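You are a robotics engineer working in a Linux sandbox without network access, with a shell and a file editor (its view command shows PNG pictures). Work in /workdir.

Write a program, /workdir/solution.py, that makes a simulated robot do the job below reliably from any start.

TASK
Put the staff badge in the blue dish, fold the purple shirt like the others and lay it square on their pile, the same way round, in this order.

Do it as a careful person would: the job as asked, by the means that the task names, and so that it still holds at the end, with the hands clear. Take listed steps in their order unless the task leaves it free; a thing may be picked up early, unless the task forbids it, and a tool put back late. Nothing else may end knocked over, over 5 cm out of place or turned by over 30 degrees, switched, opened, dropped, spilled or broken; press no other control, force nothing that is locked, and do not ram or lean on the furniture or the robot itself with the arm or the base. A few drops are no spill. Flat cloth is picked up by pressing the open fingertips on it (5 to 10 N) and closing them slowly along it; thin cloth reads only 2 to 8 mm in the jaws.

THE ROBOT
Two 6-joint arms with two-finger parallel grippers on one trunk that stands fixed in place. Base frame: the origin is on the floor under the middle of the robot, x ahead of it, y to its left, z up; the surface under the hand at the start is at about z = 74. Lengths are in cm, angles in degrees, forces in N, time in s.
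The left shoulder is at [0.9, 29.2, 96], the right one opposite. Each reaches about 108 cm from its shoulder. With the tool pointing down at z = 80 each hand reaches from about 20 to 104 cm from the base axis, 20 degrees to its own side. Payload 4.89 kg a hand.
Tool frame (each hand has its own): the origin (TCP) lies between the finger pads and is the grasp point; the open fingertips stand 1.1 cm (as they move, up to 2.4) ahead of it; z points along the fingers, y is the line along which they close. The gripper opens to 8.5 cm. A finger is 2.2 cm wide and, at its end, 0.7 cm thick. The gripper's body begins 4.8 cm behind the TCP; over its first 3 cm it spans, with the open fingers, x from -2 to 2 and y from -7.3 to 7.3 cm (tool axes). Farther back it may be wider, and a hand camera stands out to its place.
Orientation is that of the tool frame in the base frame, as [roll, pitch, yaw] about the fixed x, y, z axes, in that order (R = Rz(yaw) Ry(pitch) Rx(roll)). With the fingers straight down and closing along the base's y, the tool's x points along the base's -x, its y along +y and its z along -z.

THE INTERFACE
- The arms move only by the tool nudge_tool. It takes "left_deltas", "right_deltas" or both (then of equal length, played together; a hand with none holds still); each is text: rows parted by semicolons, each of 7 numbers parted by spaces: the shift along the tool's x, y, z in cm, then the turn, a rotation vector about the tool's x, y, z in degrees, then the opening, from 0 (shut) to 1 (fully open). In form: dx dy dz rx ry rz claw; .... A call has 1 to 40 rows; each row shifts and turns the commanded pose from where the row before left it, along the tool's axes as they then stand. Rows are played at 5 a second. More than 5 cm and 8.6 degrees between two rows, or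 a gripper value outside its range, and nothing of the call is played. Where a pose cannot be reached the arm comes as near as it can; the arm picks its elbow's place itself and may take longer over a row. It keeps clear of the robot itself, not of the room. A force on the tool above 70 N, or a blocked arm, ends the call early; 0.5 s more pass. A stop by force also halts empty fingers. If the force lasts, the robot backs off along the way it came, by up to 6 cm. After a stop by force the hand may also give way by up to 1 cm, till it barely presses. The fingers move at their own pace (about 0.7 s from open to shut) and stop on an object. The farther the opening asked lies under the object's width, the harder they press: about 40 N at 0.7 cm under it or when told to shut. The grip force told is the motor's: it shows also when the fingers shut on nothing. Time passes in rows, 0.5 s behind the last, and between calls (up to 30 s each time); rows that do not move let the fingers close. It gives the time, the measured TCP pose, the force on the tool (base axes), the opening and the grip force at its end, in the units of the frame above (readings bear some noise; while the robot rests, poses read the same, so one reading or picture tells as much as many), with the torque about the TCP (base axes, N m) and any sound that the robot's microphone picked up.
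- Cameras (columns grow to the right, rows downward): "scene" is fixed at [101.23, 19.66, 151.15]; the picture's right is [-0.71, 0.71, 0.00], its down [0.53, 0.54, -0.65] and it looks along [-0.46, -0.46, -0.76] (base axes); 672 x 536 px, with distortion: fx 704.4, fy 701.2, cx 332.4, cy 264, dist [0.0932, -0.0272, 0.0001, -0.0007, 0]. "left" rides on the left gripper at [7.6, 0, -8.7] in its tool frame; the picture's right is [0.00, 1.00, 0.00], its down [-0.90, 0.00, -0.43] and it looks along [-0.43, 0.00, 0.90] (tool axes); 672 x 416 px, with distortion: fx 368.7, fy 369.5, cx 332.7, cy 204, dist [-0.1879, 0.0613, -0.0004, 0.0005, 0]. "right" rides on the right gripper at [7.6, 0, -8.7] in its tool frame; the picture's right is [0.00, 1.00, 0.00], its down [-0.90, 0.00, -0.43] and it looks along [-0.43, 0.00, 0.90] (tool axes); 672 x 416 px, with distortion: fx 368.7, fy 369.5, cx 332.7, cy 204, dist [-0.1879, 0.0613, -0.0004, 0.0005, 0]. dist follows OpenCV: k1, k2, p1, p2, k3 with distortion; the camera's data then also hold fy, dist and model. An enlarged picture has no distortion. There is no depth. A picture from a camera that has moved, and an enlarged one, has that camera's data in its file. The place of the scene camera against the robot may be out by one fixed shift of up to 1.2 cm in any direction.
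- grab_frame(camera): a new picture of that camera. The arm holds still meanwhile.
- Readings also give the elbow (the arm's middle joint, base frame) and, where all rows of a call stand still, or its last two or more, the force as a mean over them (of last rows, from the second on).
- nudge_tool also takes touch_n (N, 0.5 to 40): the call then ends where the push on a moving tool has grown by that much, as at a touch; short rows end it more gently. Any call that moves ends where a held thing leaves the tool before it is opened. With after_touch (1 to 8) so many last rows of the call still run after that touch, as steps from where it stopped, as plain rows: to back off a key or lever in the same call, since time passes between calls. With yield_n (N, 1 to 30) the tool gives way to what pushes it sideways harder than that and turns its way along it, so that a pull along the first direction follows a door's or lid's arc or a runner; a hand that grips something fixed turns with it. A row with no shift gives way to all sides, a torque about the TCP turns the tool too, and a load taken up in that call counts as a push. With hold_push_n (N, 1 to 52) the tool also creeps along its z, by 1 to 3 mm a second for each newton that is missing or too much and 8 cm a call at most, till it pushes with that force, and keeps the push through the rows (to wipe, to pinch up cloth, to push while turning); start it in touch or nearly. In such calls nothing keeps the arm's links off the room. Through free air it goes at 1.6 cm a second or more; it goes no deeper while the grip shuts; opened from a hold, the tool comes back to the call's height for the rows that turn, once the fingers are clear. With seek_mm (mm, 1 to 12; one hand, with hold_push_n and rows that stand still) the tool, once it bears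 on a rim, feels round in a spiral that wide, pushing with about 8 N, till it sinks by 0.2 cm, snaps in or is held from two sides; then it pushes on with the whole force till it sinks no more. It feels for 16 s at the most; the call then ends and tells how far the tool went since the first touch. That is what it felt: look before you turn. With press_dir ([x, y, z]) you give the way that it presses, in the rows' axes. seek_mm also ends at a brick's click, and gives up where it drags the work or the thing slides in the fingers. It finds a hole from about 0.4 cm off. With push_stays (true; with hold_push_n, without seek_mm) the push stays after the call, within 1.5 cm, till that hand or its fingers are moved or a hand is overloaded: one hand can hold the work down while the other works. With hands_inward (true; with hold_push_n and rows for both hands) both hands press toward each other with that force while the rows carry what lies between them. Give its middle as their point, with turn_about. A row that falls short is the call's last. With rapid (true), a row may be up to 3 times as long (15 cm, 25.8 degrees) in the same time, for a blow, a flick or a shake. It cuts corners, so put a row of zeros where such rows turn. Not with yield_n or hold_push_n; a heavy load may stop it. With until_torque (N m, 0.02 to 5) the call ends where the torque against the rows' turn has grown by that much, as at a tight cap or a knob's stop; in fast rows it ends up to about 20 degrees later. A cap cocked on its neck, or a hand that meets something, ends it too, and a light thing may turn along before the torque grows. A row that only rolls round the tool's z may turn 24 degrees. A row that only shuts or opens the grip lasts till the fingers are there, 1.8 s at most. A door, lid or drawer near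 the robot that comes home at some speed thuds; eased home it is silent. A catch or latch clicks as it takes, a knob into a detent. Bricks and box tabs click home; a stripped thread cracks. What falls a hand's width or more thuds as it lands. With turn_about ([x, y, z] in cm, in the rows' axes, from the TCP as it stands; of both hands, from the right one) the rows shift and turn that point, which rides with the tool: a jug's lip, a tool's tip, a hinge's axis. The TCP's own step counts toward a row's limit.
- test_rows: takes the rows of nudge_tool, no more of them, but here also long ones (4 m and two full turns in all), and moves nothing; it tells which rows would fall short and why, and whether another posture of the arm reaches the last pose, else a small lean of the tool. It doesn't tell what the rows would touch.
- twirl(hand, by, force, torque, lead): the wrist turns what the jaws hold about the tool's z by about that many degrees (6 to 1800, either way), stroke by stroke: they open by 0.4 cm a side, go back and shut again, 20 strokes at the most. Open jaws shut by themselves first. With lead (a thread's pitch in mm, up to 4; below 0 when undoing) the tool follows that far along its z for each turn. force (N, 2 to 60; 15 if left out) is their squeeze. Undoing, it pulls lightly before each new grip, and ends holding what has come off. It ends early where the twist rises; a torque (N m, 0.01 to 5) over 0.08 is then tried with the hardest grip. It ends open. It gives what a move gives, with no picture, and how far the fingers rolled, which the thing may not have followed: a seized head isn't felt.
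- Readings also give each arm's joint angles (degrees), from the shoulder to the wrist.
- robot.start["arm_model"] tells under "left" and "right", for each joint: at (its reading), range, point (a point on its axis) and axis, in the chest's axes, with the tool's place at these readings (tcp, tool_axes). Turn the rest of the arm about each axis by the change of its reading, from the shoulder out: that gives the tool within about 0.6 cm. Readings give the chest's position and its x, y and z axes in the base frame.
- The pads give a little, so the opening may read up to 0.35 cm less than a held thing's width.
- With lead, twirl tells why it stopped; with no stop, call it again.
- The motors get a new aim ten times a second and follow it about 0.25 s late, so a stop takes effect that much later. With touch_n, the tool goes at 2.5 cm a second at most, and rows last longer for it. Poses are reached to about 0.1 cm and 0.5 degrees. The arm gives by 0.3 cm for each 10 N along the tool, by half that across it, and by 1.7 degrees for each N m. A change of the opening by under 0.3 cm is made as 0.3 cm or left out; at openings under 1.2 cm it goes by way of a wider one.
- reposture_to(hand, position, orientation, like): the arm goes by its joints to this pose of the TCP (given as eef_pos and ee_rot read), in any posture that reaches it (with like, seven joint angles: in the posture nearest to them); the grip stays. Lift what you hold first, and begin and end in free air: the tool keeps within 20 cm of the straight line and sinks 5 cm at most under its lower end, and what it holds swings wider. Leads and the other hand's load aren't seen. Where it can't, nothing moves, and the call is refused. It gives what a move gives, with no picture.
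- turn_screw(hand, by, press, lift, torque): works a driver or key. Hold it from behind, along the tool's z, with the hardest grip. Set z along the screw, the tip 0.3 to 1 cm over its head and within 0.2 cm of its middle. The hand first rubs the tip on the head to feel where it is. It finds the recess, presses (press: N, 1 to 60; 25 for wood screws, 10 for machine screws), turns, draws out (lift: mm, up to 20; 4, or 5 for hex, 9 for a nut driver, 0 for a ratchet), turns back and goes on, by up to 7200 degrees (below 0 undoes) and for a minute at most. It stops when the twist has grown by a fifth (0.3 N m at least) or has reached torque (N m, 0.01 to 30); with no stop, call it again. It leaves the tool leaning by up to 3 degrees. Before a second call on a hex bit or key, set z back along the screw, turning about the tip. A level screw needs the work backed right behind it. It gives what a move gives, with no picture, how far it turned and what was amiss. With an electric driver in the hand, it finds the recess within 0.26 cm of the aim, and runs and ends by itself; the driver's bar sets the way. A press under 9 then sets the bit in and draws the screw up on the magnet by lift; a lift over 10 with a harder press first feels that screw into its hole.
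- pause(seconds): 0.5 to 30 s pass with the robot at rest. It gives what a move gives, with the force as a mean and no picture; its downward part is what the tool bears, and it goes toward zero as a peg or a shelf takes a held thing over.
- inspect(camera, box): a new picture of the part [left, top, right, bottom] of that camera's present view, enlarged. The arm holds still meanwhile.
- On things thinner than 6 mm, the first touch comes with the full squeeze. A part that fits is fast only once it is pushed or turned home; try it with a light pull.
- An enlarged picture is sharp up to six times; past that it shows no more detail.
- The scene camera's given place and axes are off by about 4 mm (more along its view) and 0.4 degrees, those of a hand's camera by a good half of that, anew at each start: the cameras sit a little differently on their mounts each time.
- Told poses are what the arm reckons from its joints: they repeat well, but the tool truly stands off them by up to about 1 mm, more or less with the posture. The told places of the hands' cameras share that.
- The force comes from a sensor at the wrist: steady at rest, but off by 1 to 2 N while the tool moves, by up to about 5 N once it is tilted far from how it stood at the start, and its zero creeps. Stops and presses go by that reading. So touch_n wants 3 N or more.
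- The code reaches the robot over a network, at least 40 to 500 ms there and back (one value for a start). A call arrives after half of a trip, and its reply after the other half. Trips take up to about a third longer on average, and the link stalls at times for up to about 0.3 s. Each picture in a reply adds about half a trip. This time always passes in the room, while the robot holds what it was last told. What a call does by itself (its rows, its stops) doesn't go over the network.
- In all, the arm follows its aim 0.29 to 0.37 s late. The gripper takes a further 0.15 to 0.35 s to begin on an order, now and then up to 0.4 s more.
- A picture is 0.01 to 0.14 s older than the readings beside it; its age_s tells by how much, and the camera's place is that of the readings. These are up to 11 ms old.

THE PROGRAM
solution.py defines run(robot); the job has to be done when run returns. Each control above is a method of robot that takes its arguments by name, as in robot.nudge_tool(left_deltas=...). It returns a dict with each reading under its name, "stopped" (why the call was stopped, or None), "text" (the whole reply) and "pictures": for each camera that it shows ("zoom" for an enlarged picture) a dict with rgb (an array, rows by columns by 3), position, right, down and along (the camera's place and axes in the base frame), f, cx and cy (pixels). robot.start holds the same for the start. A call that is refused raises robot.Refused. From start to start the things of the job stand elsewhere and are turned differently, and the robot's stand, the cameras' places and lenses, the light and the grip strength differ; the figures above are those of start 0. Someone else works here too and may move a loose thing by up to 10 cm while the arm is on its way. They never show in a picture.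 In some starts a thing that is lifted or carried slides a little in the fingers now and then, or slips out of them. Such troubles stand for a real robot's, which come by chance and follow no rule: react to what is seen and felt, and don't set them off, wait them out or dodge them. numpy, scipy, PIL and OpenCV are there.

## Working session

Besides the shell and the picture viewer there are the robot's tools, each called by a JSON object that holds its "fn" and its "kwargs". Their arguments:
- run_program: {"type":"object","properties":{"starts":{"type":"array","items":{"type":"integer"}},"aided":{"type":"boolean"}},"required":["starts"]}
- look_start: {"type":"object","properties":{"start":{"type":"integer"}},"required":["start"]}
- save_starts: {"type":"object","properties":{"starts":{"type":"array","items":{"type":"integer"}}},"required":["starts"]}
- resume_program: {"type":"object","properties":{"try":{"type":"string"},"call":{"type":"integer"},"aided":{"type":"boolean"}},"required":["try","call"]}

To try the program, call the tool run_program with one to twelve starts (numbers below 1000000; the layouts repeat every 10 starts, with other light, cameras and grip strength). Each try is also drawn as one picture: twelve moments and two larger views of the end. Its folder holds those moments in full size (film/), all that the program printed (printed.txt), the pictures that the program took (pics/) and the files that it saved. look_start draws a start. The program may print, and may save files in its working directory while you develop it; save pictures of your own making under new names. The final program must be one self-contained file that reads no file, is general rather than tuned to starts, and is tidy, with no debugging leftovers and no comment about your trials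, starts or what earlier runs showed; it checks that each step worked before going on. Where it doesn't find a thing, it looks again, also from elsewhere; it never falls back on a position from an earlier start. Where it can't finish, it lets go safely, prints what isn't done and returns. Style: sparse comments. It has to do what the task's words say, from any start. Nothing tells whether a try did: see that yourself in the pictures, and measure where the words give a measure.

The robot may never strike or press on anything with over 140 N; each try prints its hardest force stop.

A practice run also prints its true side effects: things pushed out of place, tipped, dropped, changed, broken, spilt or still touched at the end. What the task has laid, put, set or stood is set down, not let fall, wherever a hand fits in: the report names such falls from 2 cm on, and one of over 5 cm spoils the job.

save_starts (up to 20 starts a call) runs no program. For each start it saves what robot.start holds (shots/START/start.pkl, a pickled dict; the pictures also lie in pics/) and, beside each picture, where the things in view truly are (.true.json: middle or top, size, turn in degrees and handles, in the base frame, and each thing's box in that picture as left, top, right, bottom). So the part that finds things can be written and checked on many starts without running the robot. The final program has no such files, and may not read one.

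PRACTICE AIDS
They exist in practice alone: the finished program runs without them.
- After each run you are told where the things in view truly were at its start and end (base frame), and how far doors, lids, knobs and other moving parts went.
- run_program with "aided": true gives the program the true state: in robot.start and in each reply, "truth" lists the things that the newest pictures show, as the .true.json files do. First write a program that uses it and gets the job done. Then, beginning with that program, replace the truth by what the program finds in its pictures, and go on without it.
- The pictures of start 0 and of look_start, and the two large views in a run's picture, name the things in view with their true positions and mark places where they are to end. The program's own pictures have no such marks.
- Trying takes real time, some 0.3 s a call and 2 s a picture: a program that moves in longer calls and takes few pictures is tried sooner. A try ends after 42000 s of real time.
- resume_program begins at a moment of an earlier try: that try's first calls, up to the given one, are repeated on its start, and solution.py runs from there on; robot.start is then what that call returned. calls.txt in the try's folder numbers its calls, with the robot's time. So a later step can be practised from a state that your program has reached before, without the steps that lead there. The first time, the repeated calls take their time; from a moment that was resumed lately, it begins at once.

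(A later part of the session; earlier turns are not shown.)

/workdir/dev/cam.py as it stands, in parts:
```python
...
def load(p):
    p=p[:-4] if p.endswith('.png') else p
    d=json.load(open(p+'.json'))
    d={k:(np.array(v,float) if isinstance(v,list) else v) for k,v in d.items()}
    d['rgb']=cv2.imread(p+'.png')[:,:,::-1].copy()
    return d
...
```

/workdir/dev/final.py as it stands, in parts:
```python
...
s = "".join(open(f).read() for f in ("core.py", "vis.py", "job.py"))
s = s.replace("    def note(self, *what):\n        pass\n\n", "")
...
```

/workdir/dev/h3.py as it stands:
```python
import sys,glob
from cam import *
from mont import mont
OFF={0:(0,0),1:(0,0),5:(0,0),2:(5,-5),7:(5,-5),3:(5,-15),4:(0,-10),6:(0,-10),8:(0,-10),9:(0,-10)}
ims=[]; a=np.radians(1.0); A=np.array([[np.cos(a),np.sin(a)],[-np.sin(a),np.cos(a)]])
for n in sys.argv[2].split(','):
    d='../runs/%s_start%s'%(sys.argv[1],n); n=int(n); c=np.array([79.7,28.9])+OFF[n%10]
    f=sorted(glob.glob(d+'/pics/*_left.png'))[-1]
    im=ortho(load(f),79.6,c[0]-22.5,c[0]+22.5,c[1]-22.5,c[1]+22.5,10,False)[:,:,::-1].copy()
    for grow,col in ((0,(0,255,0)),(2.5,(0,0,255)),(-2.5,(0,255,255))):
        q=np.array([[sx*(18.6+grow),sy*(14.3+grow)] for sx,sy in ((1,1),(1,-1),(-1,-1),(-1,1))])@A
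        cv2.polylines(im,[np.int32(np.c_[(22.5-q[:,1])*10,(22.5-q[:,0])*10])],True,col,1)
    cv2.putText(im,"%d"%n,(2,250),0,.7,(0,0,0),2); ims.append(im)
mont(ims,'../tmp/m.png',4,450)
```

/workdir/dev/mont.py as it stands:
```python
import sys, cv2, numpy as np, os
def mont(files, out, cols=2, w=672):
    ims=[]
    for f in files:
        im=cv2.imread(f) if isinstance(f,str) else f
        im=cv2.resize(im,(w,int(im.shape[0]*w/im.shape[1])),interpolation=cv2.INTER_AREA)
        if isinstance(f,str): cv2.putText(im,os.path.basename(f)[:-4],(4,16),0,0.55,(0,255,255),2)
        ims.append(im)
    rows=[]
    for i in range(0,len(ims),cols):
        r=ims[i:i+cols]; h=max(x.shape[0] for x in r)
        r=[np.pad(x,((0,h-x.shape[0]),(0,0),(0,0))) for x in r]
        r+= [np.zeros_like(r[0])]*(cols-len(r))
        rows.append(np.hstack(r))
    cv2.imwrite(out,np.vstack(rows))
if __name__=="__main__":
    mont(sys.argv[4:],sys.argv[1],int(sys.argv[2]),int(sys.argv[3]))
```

{"fn": "run_program", "kwargs": {"starts": [200,201,202,203,204,205,206,207,208,209,213,216]}}

```text
start 200: the program ran to its end; ended at 239 s after 118 calls; force stops 0; side effects: none; picture: runs/030_start200/film.png
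truly, at the start (base frame, cm): staff badge middle [69.8, -3.2, 74.8], turned -46.0 degrees; dish top [75.6, -47.1, 74.4], turned -110.0 degrees; purple work shirt middle [84.8, -19.8, 77.7], its own corners (two of the hem, then the upper outer ends) [[75.0, -23.8, 74.2], [84.3, -16.5, 74.3], [75.7, -8.5, 74.1], [80.0, -25.5, 74.1]], the middle of its top edge [95.5, -9.6, 74.2], 14% lying open; folded purple shirt middle [79.7, 28.9, 76.9], turned -89.0 degrees; blue dish middle [75.6, -47.1, 75.2], turned -110.0 degrees; folded purple shirt middle [81.5, 28.2, 74.9], turned -91.0 degrees
truly, at the end (base frame, cm): staff badge middle [75.6, -47.0, 75.2], turned -110.0 degrees; dish top [75.6, -47.1, 74.4], turned -110.0 degrees; purple work shirt middle [77.5, 29.2, 79.2], its own corners (two of the hem, then the upper outer ends) [[90.2, 30.8, 78.1], [90.9, 26.1, 78.0], [85.2, 33.1, 78.9], [82.6, 26.6, 78.0]], the middle of its top edge [96.5, 30.5, 78.5], 29% lying open; folded purple shirt middle [79.7, 28.9, 76.9], turned -89.0 degrees; blue dish middle [75.6, -47.1, 75.2], turned -110.0 degrees; folded purple shirt middle [81.5, 28.2, 74.9], turned -91.0 degrees
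Done.

start 201: the program ran to its end; ended at 218 s after 112 calls; force stops 0; side effects: none; picture: runs/030_start201/film.png
truly, at the start (base frame, cm): staff badge middle [70.0, 4.0, 74.8], turned -5.0 degrees; dish top [75.1, -51.5, 74.4], turned -85.0 degrees; purple work shirt middle [84.8, -19.8, 77.7], its own corners (two of the hem, then the upper outer ends) [[75.0, -23.8, 74.2], [84.3, -16.5, 74.3], [75.7, -8.5, 74.1], [80.0, -25.5, 74.1]], the middle of its top edge [95.5, -9.6, 74.2], 14% lying open; blue dish middle [75.1, -51.5, 75.2], turned -85.0 degrees
truly, at the end (base frame, cm): staff badge middle [75.2, -51.5, 75.2], turned -85.0 degrees; dish top [75.1, -51.5, 74.4], turned -85.0 degrees; purple work shirt middle [76.9, 29.2, 79.0], its own corners (two of the hem, then the upper outer ends) [[90.0, 32.7, 78.1], [92.4, 25.9, 78.1], [83.4, 35.7, 79.0], [80.6, 25.0, 78.0]], the middle of its top edge [95.5, 29.6, 78.2], 28% lying open; folded purple shirt middle [79.7, 28.9, 76.9], turned -89.0 degrees; folded purple shirt middle [81.5, 28.2, 74.9], turned -91.0 degrees; blue dish middle [75.1, -51.5, 75.2], turned -85.0 degrees
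Done.

start 202: the program ran to its end; ended at 252 s after 112 calls; force stops 0; side effects: none; picture: runs/030_start202/film.png
truly, at the start (base frame, cm): staff badge middle [76.8, -7.5, 74.8], turned -28.0 degrees; dish top [82.4, -46.5, 74.4], turned -69.0 degrees; purple work shirt middle [89.8, -24.8, 77.7], its own corners (two of the hem, then the upper outer ends) [[80.0, -28.8, 74.2], [89.3, -21.5, 74.3], [80.7, -13.5, 74.1], [85.0, -30.5, 74.1]], the middle of its top edge [100.5, -14.6, 74.2], 14% lying open; blue dish middle [82.4, -46.5, 75.2], turned -69.0 degrees
truly, at the end (base frame, cm): staff badge middle [82.5, -46.7, 75.2], turned -70.0 degrees; dish top [82.4, -46.5, 74.4], turned -69.0 degrees; purple work shirt middle [82.7, 25.1, 79.1], its own corners (two of the hem, then the upper outer ends) [[96.7, 28.7, 78.1], [97.2, 20.0, 78.1], [88.7, 30.0, 80.1], [89.8, 22.4, 78.0]], the middle of its top edge [101.1, 24.2, 78.1], 29% lying open; folded purple shirt middle [84.7, 23.9, 76.9], turned -89.0 degrees; blue dish middle [82.4, -46.5, 75.2], turned -69.0 degrees; folded purple shirt middle [86.5, 23.2, 74.9], turned -91.0 degrees
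Done.

start 203: the program ran to its end; ended at 219 s after 112 calls; force stops 0; side effects: none; picture: runs/030_start203/film.png
truly, at the start (base frame, cm): staff badge middle [76.8, -11.8, 74.8], turned -6.0 degrees; dish top [90.5, -54.2, 74.4], turned -88.0 degrees; purple work shirt middle [89.8, -34.8, 77.7], its own corners (two of the hem, then the upper outer ends) [[80.0, -38.8, 74.2], [89.3, -31.5, 74.3], [80.7, -23.5, 74.1], [85.0, -40.5, 74.1]], the middle of its top edge [100.5, -24.6, 74.2], 14% lying open; folded purple shirt middle [84.7, 13.9, 76.9], turned -89.0 degrees; folded purple shirt middle [86.5, 13.2, 74.9], turned -91.0 degrees
truly, at the end (base frame, cm): staff badge middle [90.6, -54.0, 75.2], turned -88.0 degrees; dish top [90.5, -54.2, 74.4], turned -88.0 degrees; purple work shirt middle [82.9, 14.5, 79.2], its own corners (two of the hem, then the upper outer ends) [[96.9, 18.6, 78.1], [98.2, 10.1, 78.1], [87.5, 21.6, 79.6], [90.2, 12.2, 78.0]], the middle of its top edge [101.6, 12.6, 78.2], 27% lying open; folded purple shirt middle [84.7, 13.9, 76.9], turned -89.0 degrees; folded purple shirt middle [86.5, 13.2, 74.9], turned -91.0 degrees; blue dish middle [90.5, -54.2, 75.2], turned -88.0 degrees
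Done.

start 204: the program ran to its end; ended at 233 s after 112 calls; force stops 0; side effects: none; picture: runs/030_start204/film.png
truly, at the start (base frame, cm): staff badge middle [66.2, -13.0, 74.8], turned -9.0 degrees; dish top [85.0, -55.2, 74.4], turned -58.0 degrees; purple work shirt middle [84.8, -29.8, 77.7], its own corners (two of the hem, then the upper outer ends) [[75.0, -33.8, 74.2], [84.3, -26.5, 74.3], [75.7, -18.5, 74.1], [80.0, -35.5, 74.1]], the middle of its top edge [95.5, -19.6, 74.2], 14% lying open
truly, at the end (base frame, cm): staff badge middle [85.6, -55.4, 75.2], turned -58.0 degrees; dish top [85.0, -55.2, 74.4], turned -58.0 degrees; purple work shirt middle [78.6, 18.8, 79.1], its own corners (two of the hem, then the upper outer ends) [[94.0, 21.1, 78.1], [92.9, 15.6, 78.1], [85.0, 23.3, 79.5], [82.7, 16.1, 78.0]], the middle of its top edge [96.4, 21.1, 79.3], 27% lying open; folded purple shirt middle [79.7, 18.9, 76.9], turned -89.0 degrees; folded purple shirt middle [81.5, 18.2, 74.9], turned -91.0 degrees
Done.

start 205: the program ran to its end; ended at 233 s after 114 calls; force stops 0; side effects: none; picture: runs/030_start205/film.png
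truly, at the start (base frame, cm): staff badge middle [69.8, -4.0, 74.8], turned -6.0 degrees; dish top [84.7, -45.4, 74.4], turned -66.0 degrees; purple work shirt middle [84.8, -19.8, 77.7], its own corners (two of the hem, then the upper outer ends) [[75.0, -23.8, 74.2], [84.3, -16.5, 74.3], [75.7, -8.5, 74.1], [80.0, -25.5, 74.1]], the middle of its top edge [95.5, -9.6, 74.2], 14% lying open
truly, at the end (base frame, cm): staff badge middle [84.7, -45.7, 75.2], turned -67.0 degrees; dish top [84.7, -45.4, 74.4], turned -66.0 degrees; purple work shirt middle [77.6, 29.6, 79.2], its own corners (two of the hem, then the upper outer ends) [[91.6, 31.9, 78.1], [91.1, 26.0, 78.1], [85.0, 34.2, 78.9], [82.4, 28.7, 78.0]], the middle of its top edge [95.9, 31.6, 78.7], 28% lying open; folded purple shirt middle [79.7, 28.9, 76.9], turned -89.0 degrees; folded purple shirt middle [81.5, 28.2, 74.9], turned -91.0 degrees
Done.

start 206: the program ran to its end; ended at 280 s after 142 calls; force stops 0; side effects: none; picture: runs/030_start206/film.png
truly, at the start (base frame, cm): staff badge middle [75.8, -9.6, 74.8], turned -33.0 degrees; dish top [77.6, -58.3, 74.4], turned -86.0 degrees; purple work shirt middle [84.8, -29.8, 77.7], its own corners (two of the hem, then the upper outer ends) [[75.0, -33.8, 74.2], [84.3, -26.5, 74.3], [75.7, -18.5, 74.1], [80.0, -35.5, 74.1]], the middle of its top edge [95.5, -19.6, 74.2], 14% lying open; folded purple shirt middle [79.7, 18.9, 76.9], turned -89.0 degrees; folded purple shirt middle [81.5, 18.2, 74.9], turned -91.0 degrees
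truly, at the end (base frame, cm): staff badge middle [77.4, -58.5, 75.2], turned -86.0 degrees; dish top [77.6, -58.3, 74.4], turned -86.0 degrees; purple work shirt middle [77.4, 19.1, 79.0], its own corners (two of the hem, then the upper outer ends) [[93.3, 23.2, 78.1], [93.0, 12.8, 78.1], [83.1, 23.3, 79.2], [82.4, 16.4, 78.0]], the middle of its top edge [95.1, 19.8, 78.1], 29% lying open; folded purple shirt middle [79.7, 18.9, 76.9], turned -89.0 degrees; folded purple shirt middle [81.5, 18.2, 74.9], turned -91.0 degrees; blue dish middle [77.6, -58.3, 75.2], turned -86.0 degrees
Done.

start 207: the program ran to its end; ended at 245 s after 126 calls; force stops 0; side effects: none; picture: runs/030_start207/film.png
truly, at the start (base frame, cm): staff badge middle [72.7, -4.9, 74.8], turned -2.0 degrees; dish top [90.7, -51.1, 74.4], turned -86.0 degrees; purple work shirt middle [89.8, -24.8, 77.7], its own corners (two of the hem, then the upper outer ends) [[80.0, -28.8, 74.2], [89.3, -21.5, 74.3], [80.7, -13.5, 74.1], [85.0, -30.5, 74.1]], the middle of its top edge [100.5, -14.6, 74.2], 14% lying open; folded purple shirt middle [84.7, 23.9, 76.9], turned -89.0 degrees; folded purple shirt middle [86.5, 23.2, 74.9], turned -91.0 degrees
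truly, at the end (base frame, cm): staff badge middle [90.7, -51.4, 75.2], turned -86.0 degrees; dish top [90.7, -51.1, 74.4], turned -86.0 degrees; purple work shirt middle [82.7, 24.6, 79.2], its own corners (two of the hem, then the upper outer ends) [[97.0, 27.4, 78.1], [97.8, 19.0, 78.1], [88.1, 29.1, 78.9], [88.7, 22.9, 78.0]], the middle of its top edge [101.1, 25.0, 78.6], 27% lying open; folded purple shirt middle [84.7, 23.9, 76.9], turned -89.0 degrees; folded purple shirt middle [86.5, 23.2, 74.9], turned -91.0 degrees
Done.

start 208: the program ran to its end; ended at 245 s after 112 calls; force stops 0; side effects: none; picture: runs/030_start208/film.png
truly, at the start (base frame, cm): staff badge middle [68.3, -11.7, 74.8], turned -20.0 degrees; dish top [80.0, -58.9, 74.4], turned -119.0 degrees; purple work shirt middle [84.8, -29.8, 77.7], its own corners (two of the hem, then the upper outer ends) [[75.0, -33.8, 74.2], [84.3, -26.5, 74.3], [75.7, -18.5, 74.1], [80.0, -35.5, 74.1]], the middle of its top edge [95.5, -19.6, 74.2], 14% lying open; folded purple shirt middle [79.7, 18.9, 76.9], turned -89.0 degrees; folded purple shirt middle [81.5, 18.2, 74.9], turned -91.0 degrees
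truly, at the end (base frame, cm): staff badge middle [80.5, -59.3, 75.2], turned -120.0 degrees; purple work shirt middle [77.8, 19.0, 79.1], its own corners (two of the hem, then the upper outer ends) [[90.6, 23.3, 78.1], [92.9, 14.0, 78.1], [84.7, 24.1, 79.3], [83.0, 17.4, 78.0]], the middle of its top edge [96.2, 19.3, 78.1], 29% lying open; folded purple shirt middle [79.7, 18.9, 76.9], turned -89.0 degrees; folded purple shirt middle [81.5, 18.2, 74.9], turned -91.0 degrees; blue dish middle [80.0, -58.9, 75.2], turned -119.0 degrees
Done.

start 209: the program ran to its end; ended at 242 s after 114 calls; force stops 0; side effects: none; picture: runs/030_start209/film.png
truly, at the start (base frame, cm): staff badge middle [71.5, -3.0, 74.8], turned 7.0 degrees; dish top [85.1, -52.9, 74.4], turned -81.0 degrees; purple work shirt middle [84.8, -29.8, 77.7], its own corners (two of the hem, then the upper outer ends) [[75.0, -33.8, 74.2], [84.3, -26.5, 74.3], [75.7, -18.5, 74.1], [80.0, -35.5, 74.1]], the middle of its top edge [95.5, -19.6, 74.2], 14% lying open; folded purple shirt middle [79.7, 18.9, 76.9], turned -89.0 degrees; folded purple shirt middle [81.5, 18.2, 74.9], turned -91.0 degrees
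truly, at the end (base frame, cm): staff badge middle [85.3, -53.0, 75.2], turned -81.0 degrees; dish top [85.1, -52.9, 74.4], turned -81.0 degrees; purple work shirt middle [77.8, 19.0, 79.0], its own corners (two of the hem, then the upper outer ends) [[91.3, 22.5, 78.1], [89.0, 15.8, 79.0], [83.3, 25.0, 79.1], [84.9, 17.0, 78.0]], the middle of its top edge [96.7, 18.5, 78.1], 29% lying open; folded purple shirt middle [79.7, 18.9, 76.9], turned -89.0 degrees; folded purple shirt middle [81.5, 18.2, 74.9], turned -91.0 degrees
Done.

start 213: the program ran to its end; ended at 281 s after 122 calls; force stops 0; side effects: none; picture: runs/030_start213/film.png
truly, at the start (base frame, cm): staff badge middle [76.8, -11.8, 74.8], turned -6.0 degrees; dish top [90.5, -54.2, 74.4], turned -88.0 degrees; purple work shirt middle [89.8, -34.8, 77.7], its own corners (two of the hem, then the upper outer ends) [[80.0, -38.8, 74.2], [89.3, -31.5, 74.3], [80.7, -23.5, 74.1], [85.0, -40.5, 74.1]], the middle of its top edge [100.5, -24.6, 74.2], 14% lying open; folded purple shirt middle [84.7, 13.9, 76.9], turned -89.0 degrees; folded purple shirt middle [86.5, 13.2, 74.9], turned -91.0 degrees
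truly, at the end (base frame, cm): staff badge middle [90.4, -54.2, 75.2], turned -87.0 degrees; dish top [90.5, -54.2, 74.4], turned -88.0 degrees; purple work shirt middle [82.9, 14.8, 79.1], its own corners (two of the hem, then the upper outer ends) [[97.1, 17.7, 78.1], [98.2, 6.6, 78.1], [87.2, 20.4, 79.3], [91.4, 12.0, 78.0]], the middle of its top edge [100.6, 13.1, 78.1], 28% lying open; folded purple shirt middle [84.7, 13.9, 76.9], turned -89.0 degrees; folded purple shirt middle [86.5, 13.2, 74.9], turned -91.0 degrees; blue dish middle [90.5, -54.2, 75.2], turned -88.0 degrees
Done.

start 216: the program ran to its end; ended at 251 s after 121 calls; force stops 0; side effects: none; picture: runs/030_start216/film.png
truly, at the start (base frame, cm): staff badge middle [75.8, -9.6, 74.8], turned -33.0 degrees; dish top [77.6, -58.3, 74.4], turned -86.0 degrees; purple work shirt middle [84.8, -29.8, 77.7], its own corners (two of the hem, then the upper outer ends) [[75.0, -33.8, 74.2], [84.3, -26.5, 74.3], [75.7, -18.5, 74.1], [80.0, -35.5, 74.1]], the middle of its top edge [95.5, -19.6, 74.2], 14% lying open; folded purple shirt middle [79.7, 18.9, 76.9], turned -89.0 degrees; folded purple shirt middle [81.5, 18.2, 74.9], turned -91.0 degrees; blue dish middle [77.6, -58.3, 75.2], turned -86.0 degrees
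truly, at the end (base frame, cm): staff badge middle [77.7, -58.7, 75.2], turned -86.0 degrees; dish top [77.6, -58.3, 74.4], turned -86.0 degrees; purple work shirt middle [77.3, 19.5, 79.1], its own corners (two of the hem, then the upper outer ends) [[91.5, 24.0, 78.1], [91.7, 15.1, 78.1], [83.6, 24.7, 80.1], [82.3, 17.6, 78.0]], the middle of its top edge [96.2, 19.5, 78.1], 28% lying open; folded purple shirt middle [79.7, 18.9, 76.9], turned -89.0 degrees; folded purple shirt middle [81.5, 18.2, 74.9], turned -91.0 degrees; blue dish middle [77.6, -58.3, 75.2], turned -86.0 degrees
Done.
```

```bash
cd /workdir/dev; python3 h2.py 030 200,201,202,203,204,205,206,207,208,209,213,216; python3 h3.py 030 200,201,202,203,204,205,206,207,208,209,213,216; for n in 200 201 202 203 204 205 206 207 208 209 213 216; do echo "$n: $(cat ../runs/030_start$n/printed.txt | tr '\n' ' ')"; grep -i -c "thud\|left the tool\|slid" ../runs/030_start$n/calls.txt; done; head -20 ../runs/030_start206/calls.txt | cut -c1-200
```

```text
200 pile -18.4  16.9 -14.6  14.7 | shirt -19.6  17.5 -14.6  14.7 L 37.1 W 29.2 | near -18.3 -18.9 -19.6 | far  14.3  15.9  14.9 | r -14.4 -13.5 -14.5 | l  13.6  14.5  14.5
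201 pile -18.2  16.6 -14.2  14.1 | shirt -20.3  16.6 -13.7  14.4 L 36.9 W 28.0 | near -18.1 -19.3 -20.2 | far  13.8  14.4  13.1 | r -13.6 -13.4 -13.1 | l  13.6  14.3  14.0
202 pile -18.4  16.8 -13.9  14.5 | shirt -19.2  17.1 -13.2  15.6 L 36.3 W 28.7 | near -19.2 -18.5 -18.6 | far  14.3  15.0  14.8 | r -12.5 -12.6 -13.0 | l  14.6  15.5  15.4
203 pile -18.4  16.8 -14.2  14.1 | shirt -18.8  17.0 -13.5  14.7 L 35.8 W 28.1 | near -18.7 -18.5 -18.8 | far  15.1  15.4  14.1 | r -13.1 -13.1 -13.5 | l  13.1  14.5  14.6
204 pile -18.0  17.1 -14.5  13.9 | shirt -17.8  18.4 -14.3  14.0 L 36.2 W 28.2 | near -17.3 -17.8 -17.7 | far  15.6  16.3  17.1 | r -14.3 -14.1 -14.1 | l  12.5  13.9  13.7
205 pile -18.2  17.1 -14.0  14.5 | shirt -19.0  18.2 -13.3  14.9 L 37.1 W 28.2 | near -18.4 -18.2 -18.9 | far  13.9  15.6  18.1 | r -12.6 -12.8 -13.1 | l  14.0  14.8  14.7
206 pile -18.4  16.6 -14.5  14.6 | shirt -18.8  15.8 -15.1  14.4 L 34.6 W 29.5 | near -18.7 -18.8 -18.7 | far  13.8  13.9  14.5 | r -14.3 -14.5 -15.1 | l  14.0  14.3  14.0
207 pile -18.2  17.1 -14.0  15.0 | shirt -18.5  17.0 -13.2  15.4 L 35.5 W 28.6 | near -18.5 -18.1 -17.8 | far  14.3  15.9  15.6 | r -12.9 -12.9 -13.1 | l  13.4  15.1  15.4
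208 pile -18.5  17.0 -14.7  14.6 | shirt -19.6  17.5 -15.1  14.5 L 37.1 W 29.5 | near -17.9 -18.5 -19.6 | far  15.8  15.3  15.7 | r -14.6 -14.8 -15.0 | l  13.9  14.4  14.3
209 pile -18.5  17.1 -14.5  14.5 | shirt -19.0  18.0 -14.3  14.7 L 37.0 W 29.0 | near -18.7 -18.6 -18.6 | far  15.7  16.0  16.8 | r -14.3 -14.0 -14.1 | l  14.1  14.6  14.4
213 pile -18.3  16.8 -14.3  14.2 | shirt -18.7  17.1 -14.0  14.9 L 35.8 W 28.9 | near -18.7 -18.0 -18.2 | far  14.8  14.8  16.3 | r -13.3 -13.4 -14.0 | l  14.1  14.9  14.8
216 pile -18.4  16.6 -13.7  14.9 | shirt -19.3  16.9 -13.2  15.2 L 36.2 W 28.4 | near -19.3 -18.9 -19.1 | far  13.8  15.0  14.8 | r -12.6 -12.8 -13.2 | l  15.0  15.1  15.0
200: Done. 
0
201: Done. 
0
202: Done. 
0
203: Done. 
0
204: Done. 
0
205: Done. 
0
206: Done. 
0
207: Done. 
0
208: Done. 
0
209: Done. 
0
213: Done. 
0
216: Done. 
0
1 2.6 s nudge_tool
2 2.6 s grab_frame
3 2.8 s grab_frame
4 6.8 s nudge_tool
5 9.8 s nudge_tool
6 12.2 s nudge_tool
7 15.6 s nudge_tool
8 16.6 s nudge_tool
9 20.6 s nudge_tool
10 20.7 s grab_frame
11 25.4 s nudge_tool
12 26.3 s nudge_tool
13 26.4 s grab_frame
14 28.2 s nudge_tool
15 30.0 s nudge_tool
16 31.8 s nudge_tool
17 33.9 s nudge_tool
18 37.8 s nudge_tool
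19 41.0 s nudge_tool
20 41.0 s grab_frame
```

View /workdir/tmp/m.png

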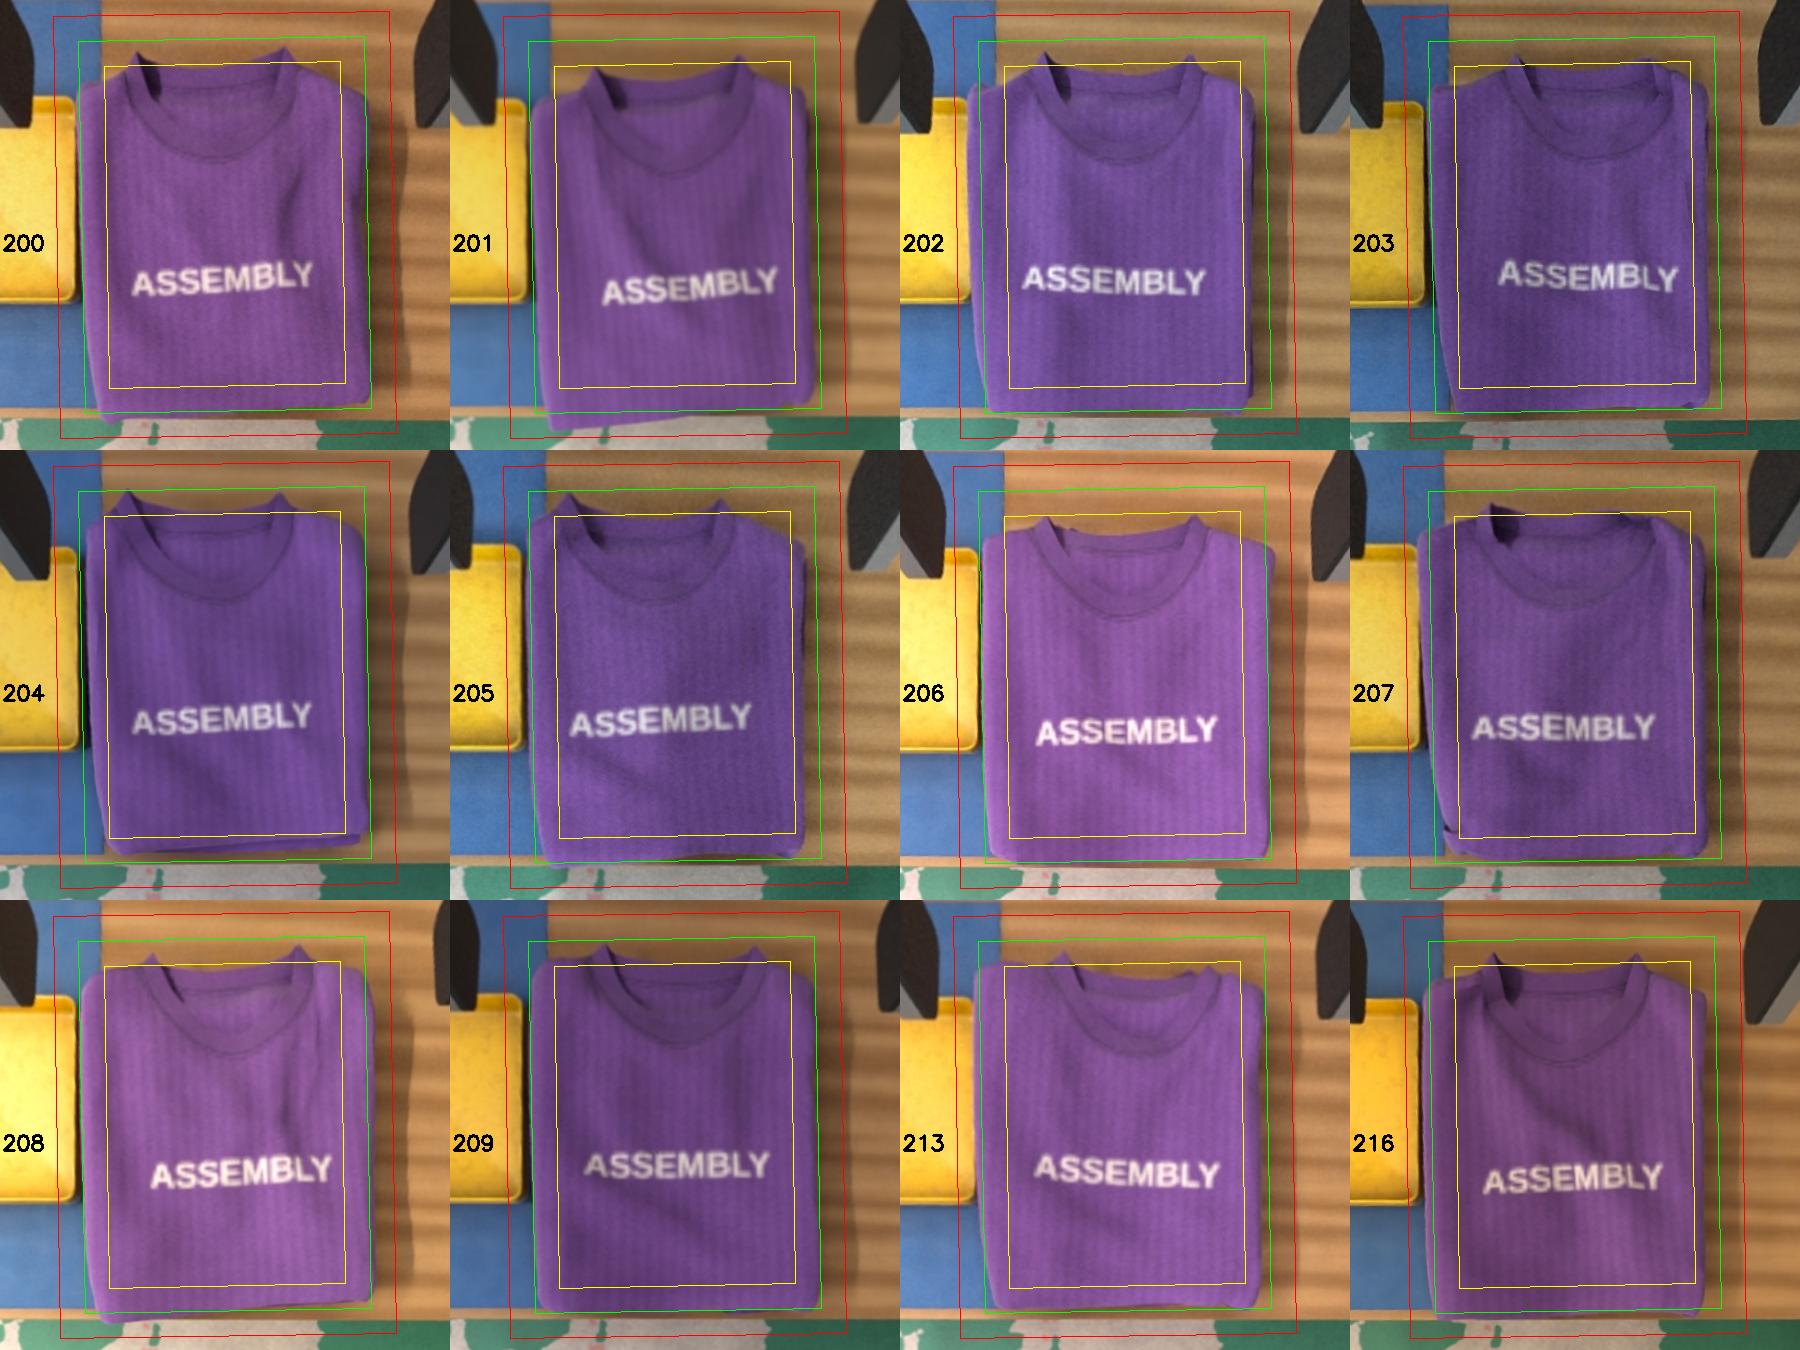

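```bash
cd /workdir/runs; for n in 201 200 205 206 207 209 213 216; do echo -n "$n: "; ls 030_start$n/pics/*.png | xargs -n1 basename | sed 's/.png//; s/_left/L/; s/_right/R/; s/_scene/S/' | tr '\n' ' '; echo; done; ls 030_start206; python3 - <<'E'
import json,glob
for f in sorted(glob.glob('/workdir/shots/0/**/*.true.json',recursive=True))[:3]:
    d=json.load(open(f)); d=d if isinstance(d,list) else d.get('things',d)
    for t in d:
        if 'folded' in str(t.get('name','')): print(f.split('/')[-1],t)
E
cmp /workdir/solution.py /workdir/dev/solution_v030.py && echo same
```

```text
201: 000L 000R 000S 002L 003R 013L 018R 026R 032R 035R 045L 048L 050L 052L 060S 067L 068R 080L 084R 103S 106L 109R 140L 
200: 000L 000R 000S 002L 003R 013L 017R 024R 031R 033R 044L 046L 049L 051L 059S 066L 067R 080L 084R 102S 105L 108R 146L 
205: 000L 000R 000S 002L 003R 013L 018R 025R 032R 034R 045L 047L 050L 052L 060S 067L 068R 081L 085R 105S 108L 111R 142L 
206: 000L 000R 000S 002L 003R 013L 017R 026S 027L 028R 032R 040R 046R 049R 060L 062L 064L 067L 075S 082L 083R 093L 094R 106L 110R 128S 138S 141L 143R 174L 
207: 000L 000R 000S 002L 003R 013L 018R 027S 028L 029R 034R 041R 048R 051R 062L 064L 066L 069L 076S 083L 084R 097L 100R 118S 121L 123R 154L 
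209: 000L 000R 000S 002L 003R 013L 018R 026R 032R 035R 046L 048L 051L 053L 062S 069L 070R 083L 087R 106S 109L 112R 143L 
213: 000L 000R 000S 002L 003R 013L 018R 026R 032R 035R 046L 048L 050L 053L 062S 069L 070R 084L 087R 106S 117S 120L 122R 153L 
216: 000L 000R 000S 002L 003R 013L 017R 025R 031R 034R 045L 047L 049L 052L 060S 067L 068R 082L 085R 104S 114S 117L 120R 151L 
calls.txt
film
film.png
pics
printed.txt
solution.py
000_left.true.json {'name': 'folded purple shirt', 'centre': [79.7, 28.9, 76.9], 'size': [28.6, 37.2, 2.0], 'yaw': -89.0, 'tilt': 0, 'foot_top_z': [76.0, 77.9], 'box': [385, 181, 639, 403]}
000_left.true.json {'name': 'folded purple shirt', 'centre': [81.5, 28.2, 74.9], 'size': [28.6, 37.2, 2.0], 'yaw': -91.0, 'tilt': 0, 'foot_top_z': [73.6, 76.2], 'box': [377, 179, 554, 387]}
000_right.true.json {'name': 'folded purple shirt', 'centre': [79.7, 28.9, 76.9], 'size': [28.6, 37.2, 2.0], 'yaw': -89.0, 'tilt': 0, 'foot_top_z': [76.0, 77.9]}
000_right.true.json {'name': 'folded purple shirt', 'centre': [81.5, 28.2, 74.9], 'size': [28.6, 37.2, 2.0], 'yaw': -91.0, 'tilt': 0, 'foot_top_z': [73.6, 76.2], 'box': [670, 314, 679, 342]}
000_scene.true.json {'name': 'folded purple shirt', 'centre': [79.7, 28.9, 76.9], 'size': [28.6, 37.2, 2.0], 'yaw': -89.0, 'tilt': 0, 'foot_top_z': [76.0, 77.9], 'box': [546, 504, 626, 542]}
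000_scene.true.json {'name': 'folded purple shirt', 'centre': [81.5, 28.2, 74.9], 'size': [28.6, 37.2, 2.0], 'yaw': -91.0, 'tilt': 0, 'foot_top_z': [73.6, 76.2]}
same
```

View /workdir/runs/030_start206/film.png

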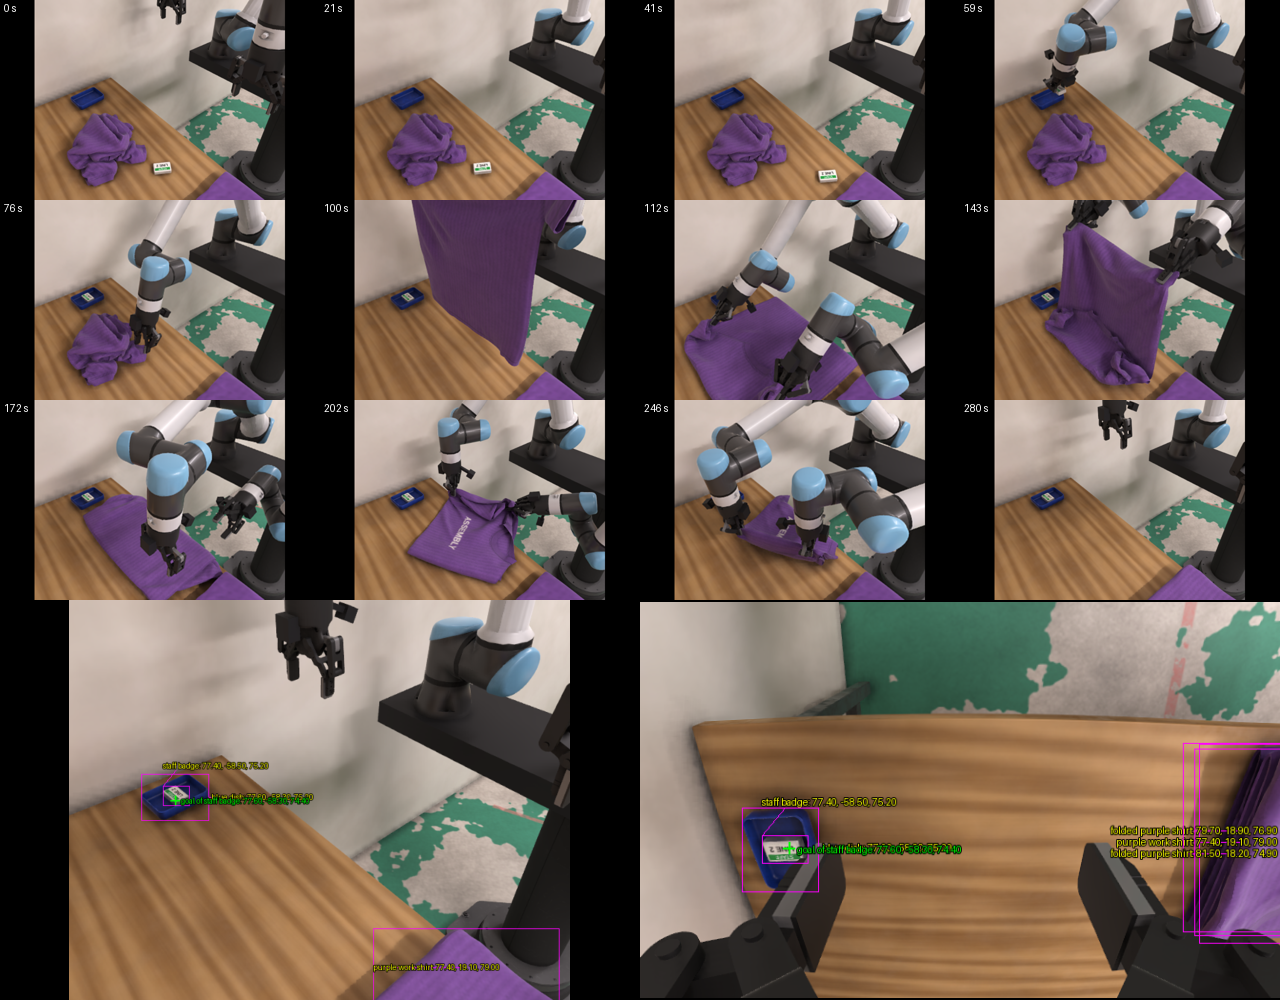

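```bash
cd /workdir/dev; sed -n 12,34p ../runs/030_start206/calls.txt | tr '\n' ';'; echo; python3 - <<'E'
import cv2,glob,numpy as np
rows=[]
for n,names in ((206,'000_scene 017_right 026_scene 032_right'),(207,'000_scene 018_right 027_scene 034_right')):
    r=[]
    for k in names.split():
        im=cv2.imread('../runs/030_start%d/pics/%s.png'%(n,k)); im=cv2.resize(im,(480,int(480*im.shape[0]/im.shape[1])))
        c=np.zeros((385,480,3),np.uint8); c[:im.shape[0]]=im; cv2.putText(c,'%d %s'%(n,k),(5,25),0,.7,(0,255,255),2); r.append(c)
    rows.append(np.hstack(r))
cv2.imwrite('../tmp/m2.png',np.vstack(rows))
E
for r in 028 029; do for d in ../runs/${r}_start*; do echo -n "$(basename $d):$(ls $d/pics/*_scene.png | xargs -n1 basename | cut -c1-3 | tr '\n' ',') "; done; echo; done
```

```text
12 26.3 s nudge_tool;13 26.4 s grab_frame;14 28.2 s nudge_tool;15 30.0 s nudge_tool;16 31.8 s nudge_tool;17 33.9 s nudge_tool;18 37.8 s nudge_tool;19 41.0 s nudge_tool;20 41.0 s grab_frame;21 41.2 s grab_frame;22 41.3 s grab_frame;23 46.6 s nudge_tool;24 47.6 s nudge_tool;25 47.7 s grab_frame;26 49.5 s nudge_tool;27 51.3 s nudge_tool;28 52.6 s nudge_tool;29 56.1 s nudge_tool;30 58.8 s nudge_tool;31 58.9 s grab_frame;32 60.8 s nudge_tool;33 63.1 s nudge_tool;34 64.5 s nudge_tool;
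028_start160:000,061,105, 028_start161:000,061,104, 028_start162:000,060,104,114, 028_start163:000,060,104, 028_start164:000,059,103, 028_start165:000,060,105, 028_start166:000,059,104, 028_start167:000,061,105, 028_start168:000,061,104, 028_start169:000,027,076,118, 028_start172:000,060,105, 028_start175:000,059,102,112, 
029_start180:000,059,104,114, 029_start181:000,061,103, 029_start182:000,061,105, 029_start183:000,060,103, 029_start184:000,060,102, 029_start185:000,058,103, 029_start186:000,060,103, 029_start187:000,061,105, 029_start188:000,061,115, 029_start189:000,061,116, 029_start193:000,027,076,118, 029_start196:000,059,103,113,123, 
```

View /workdir/tmp/m2.png

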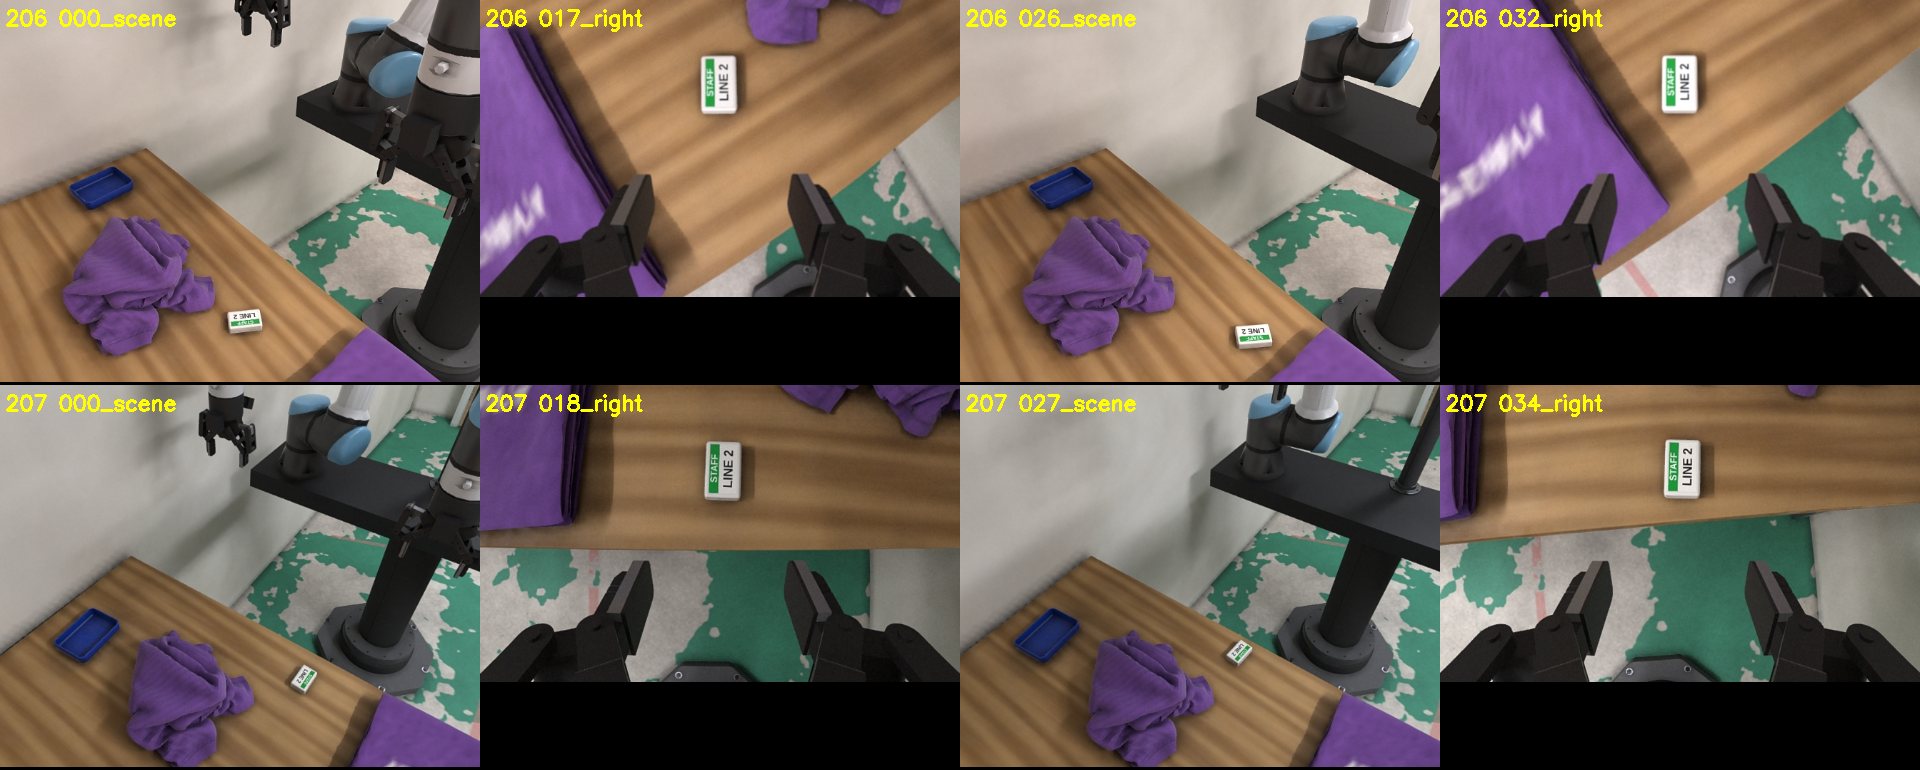

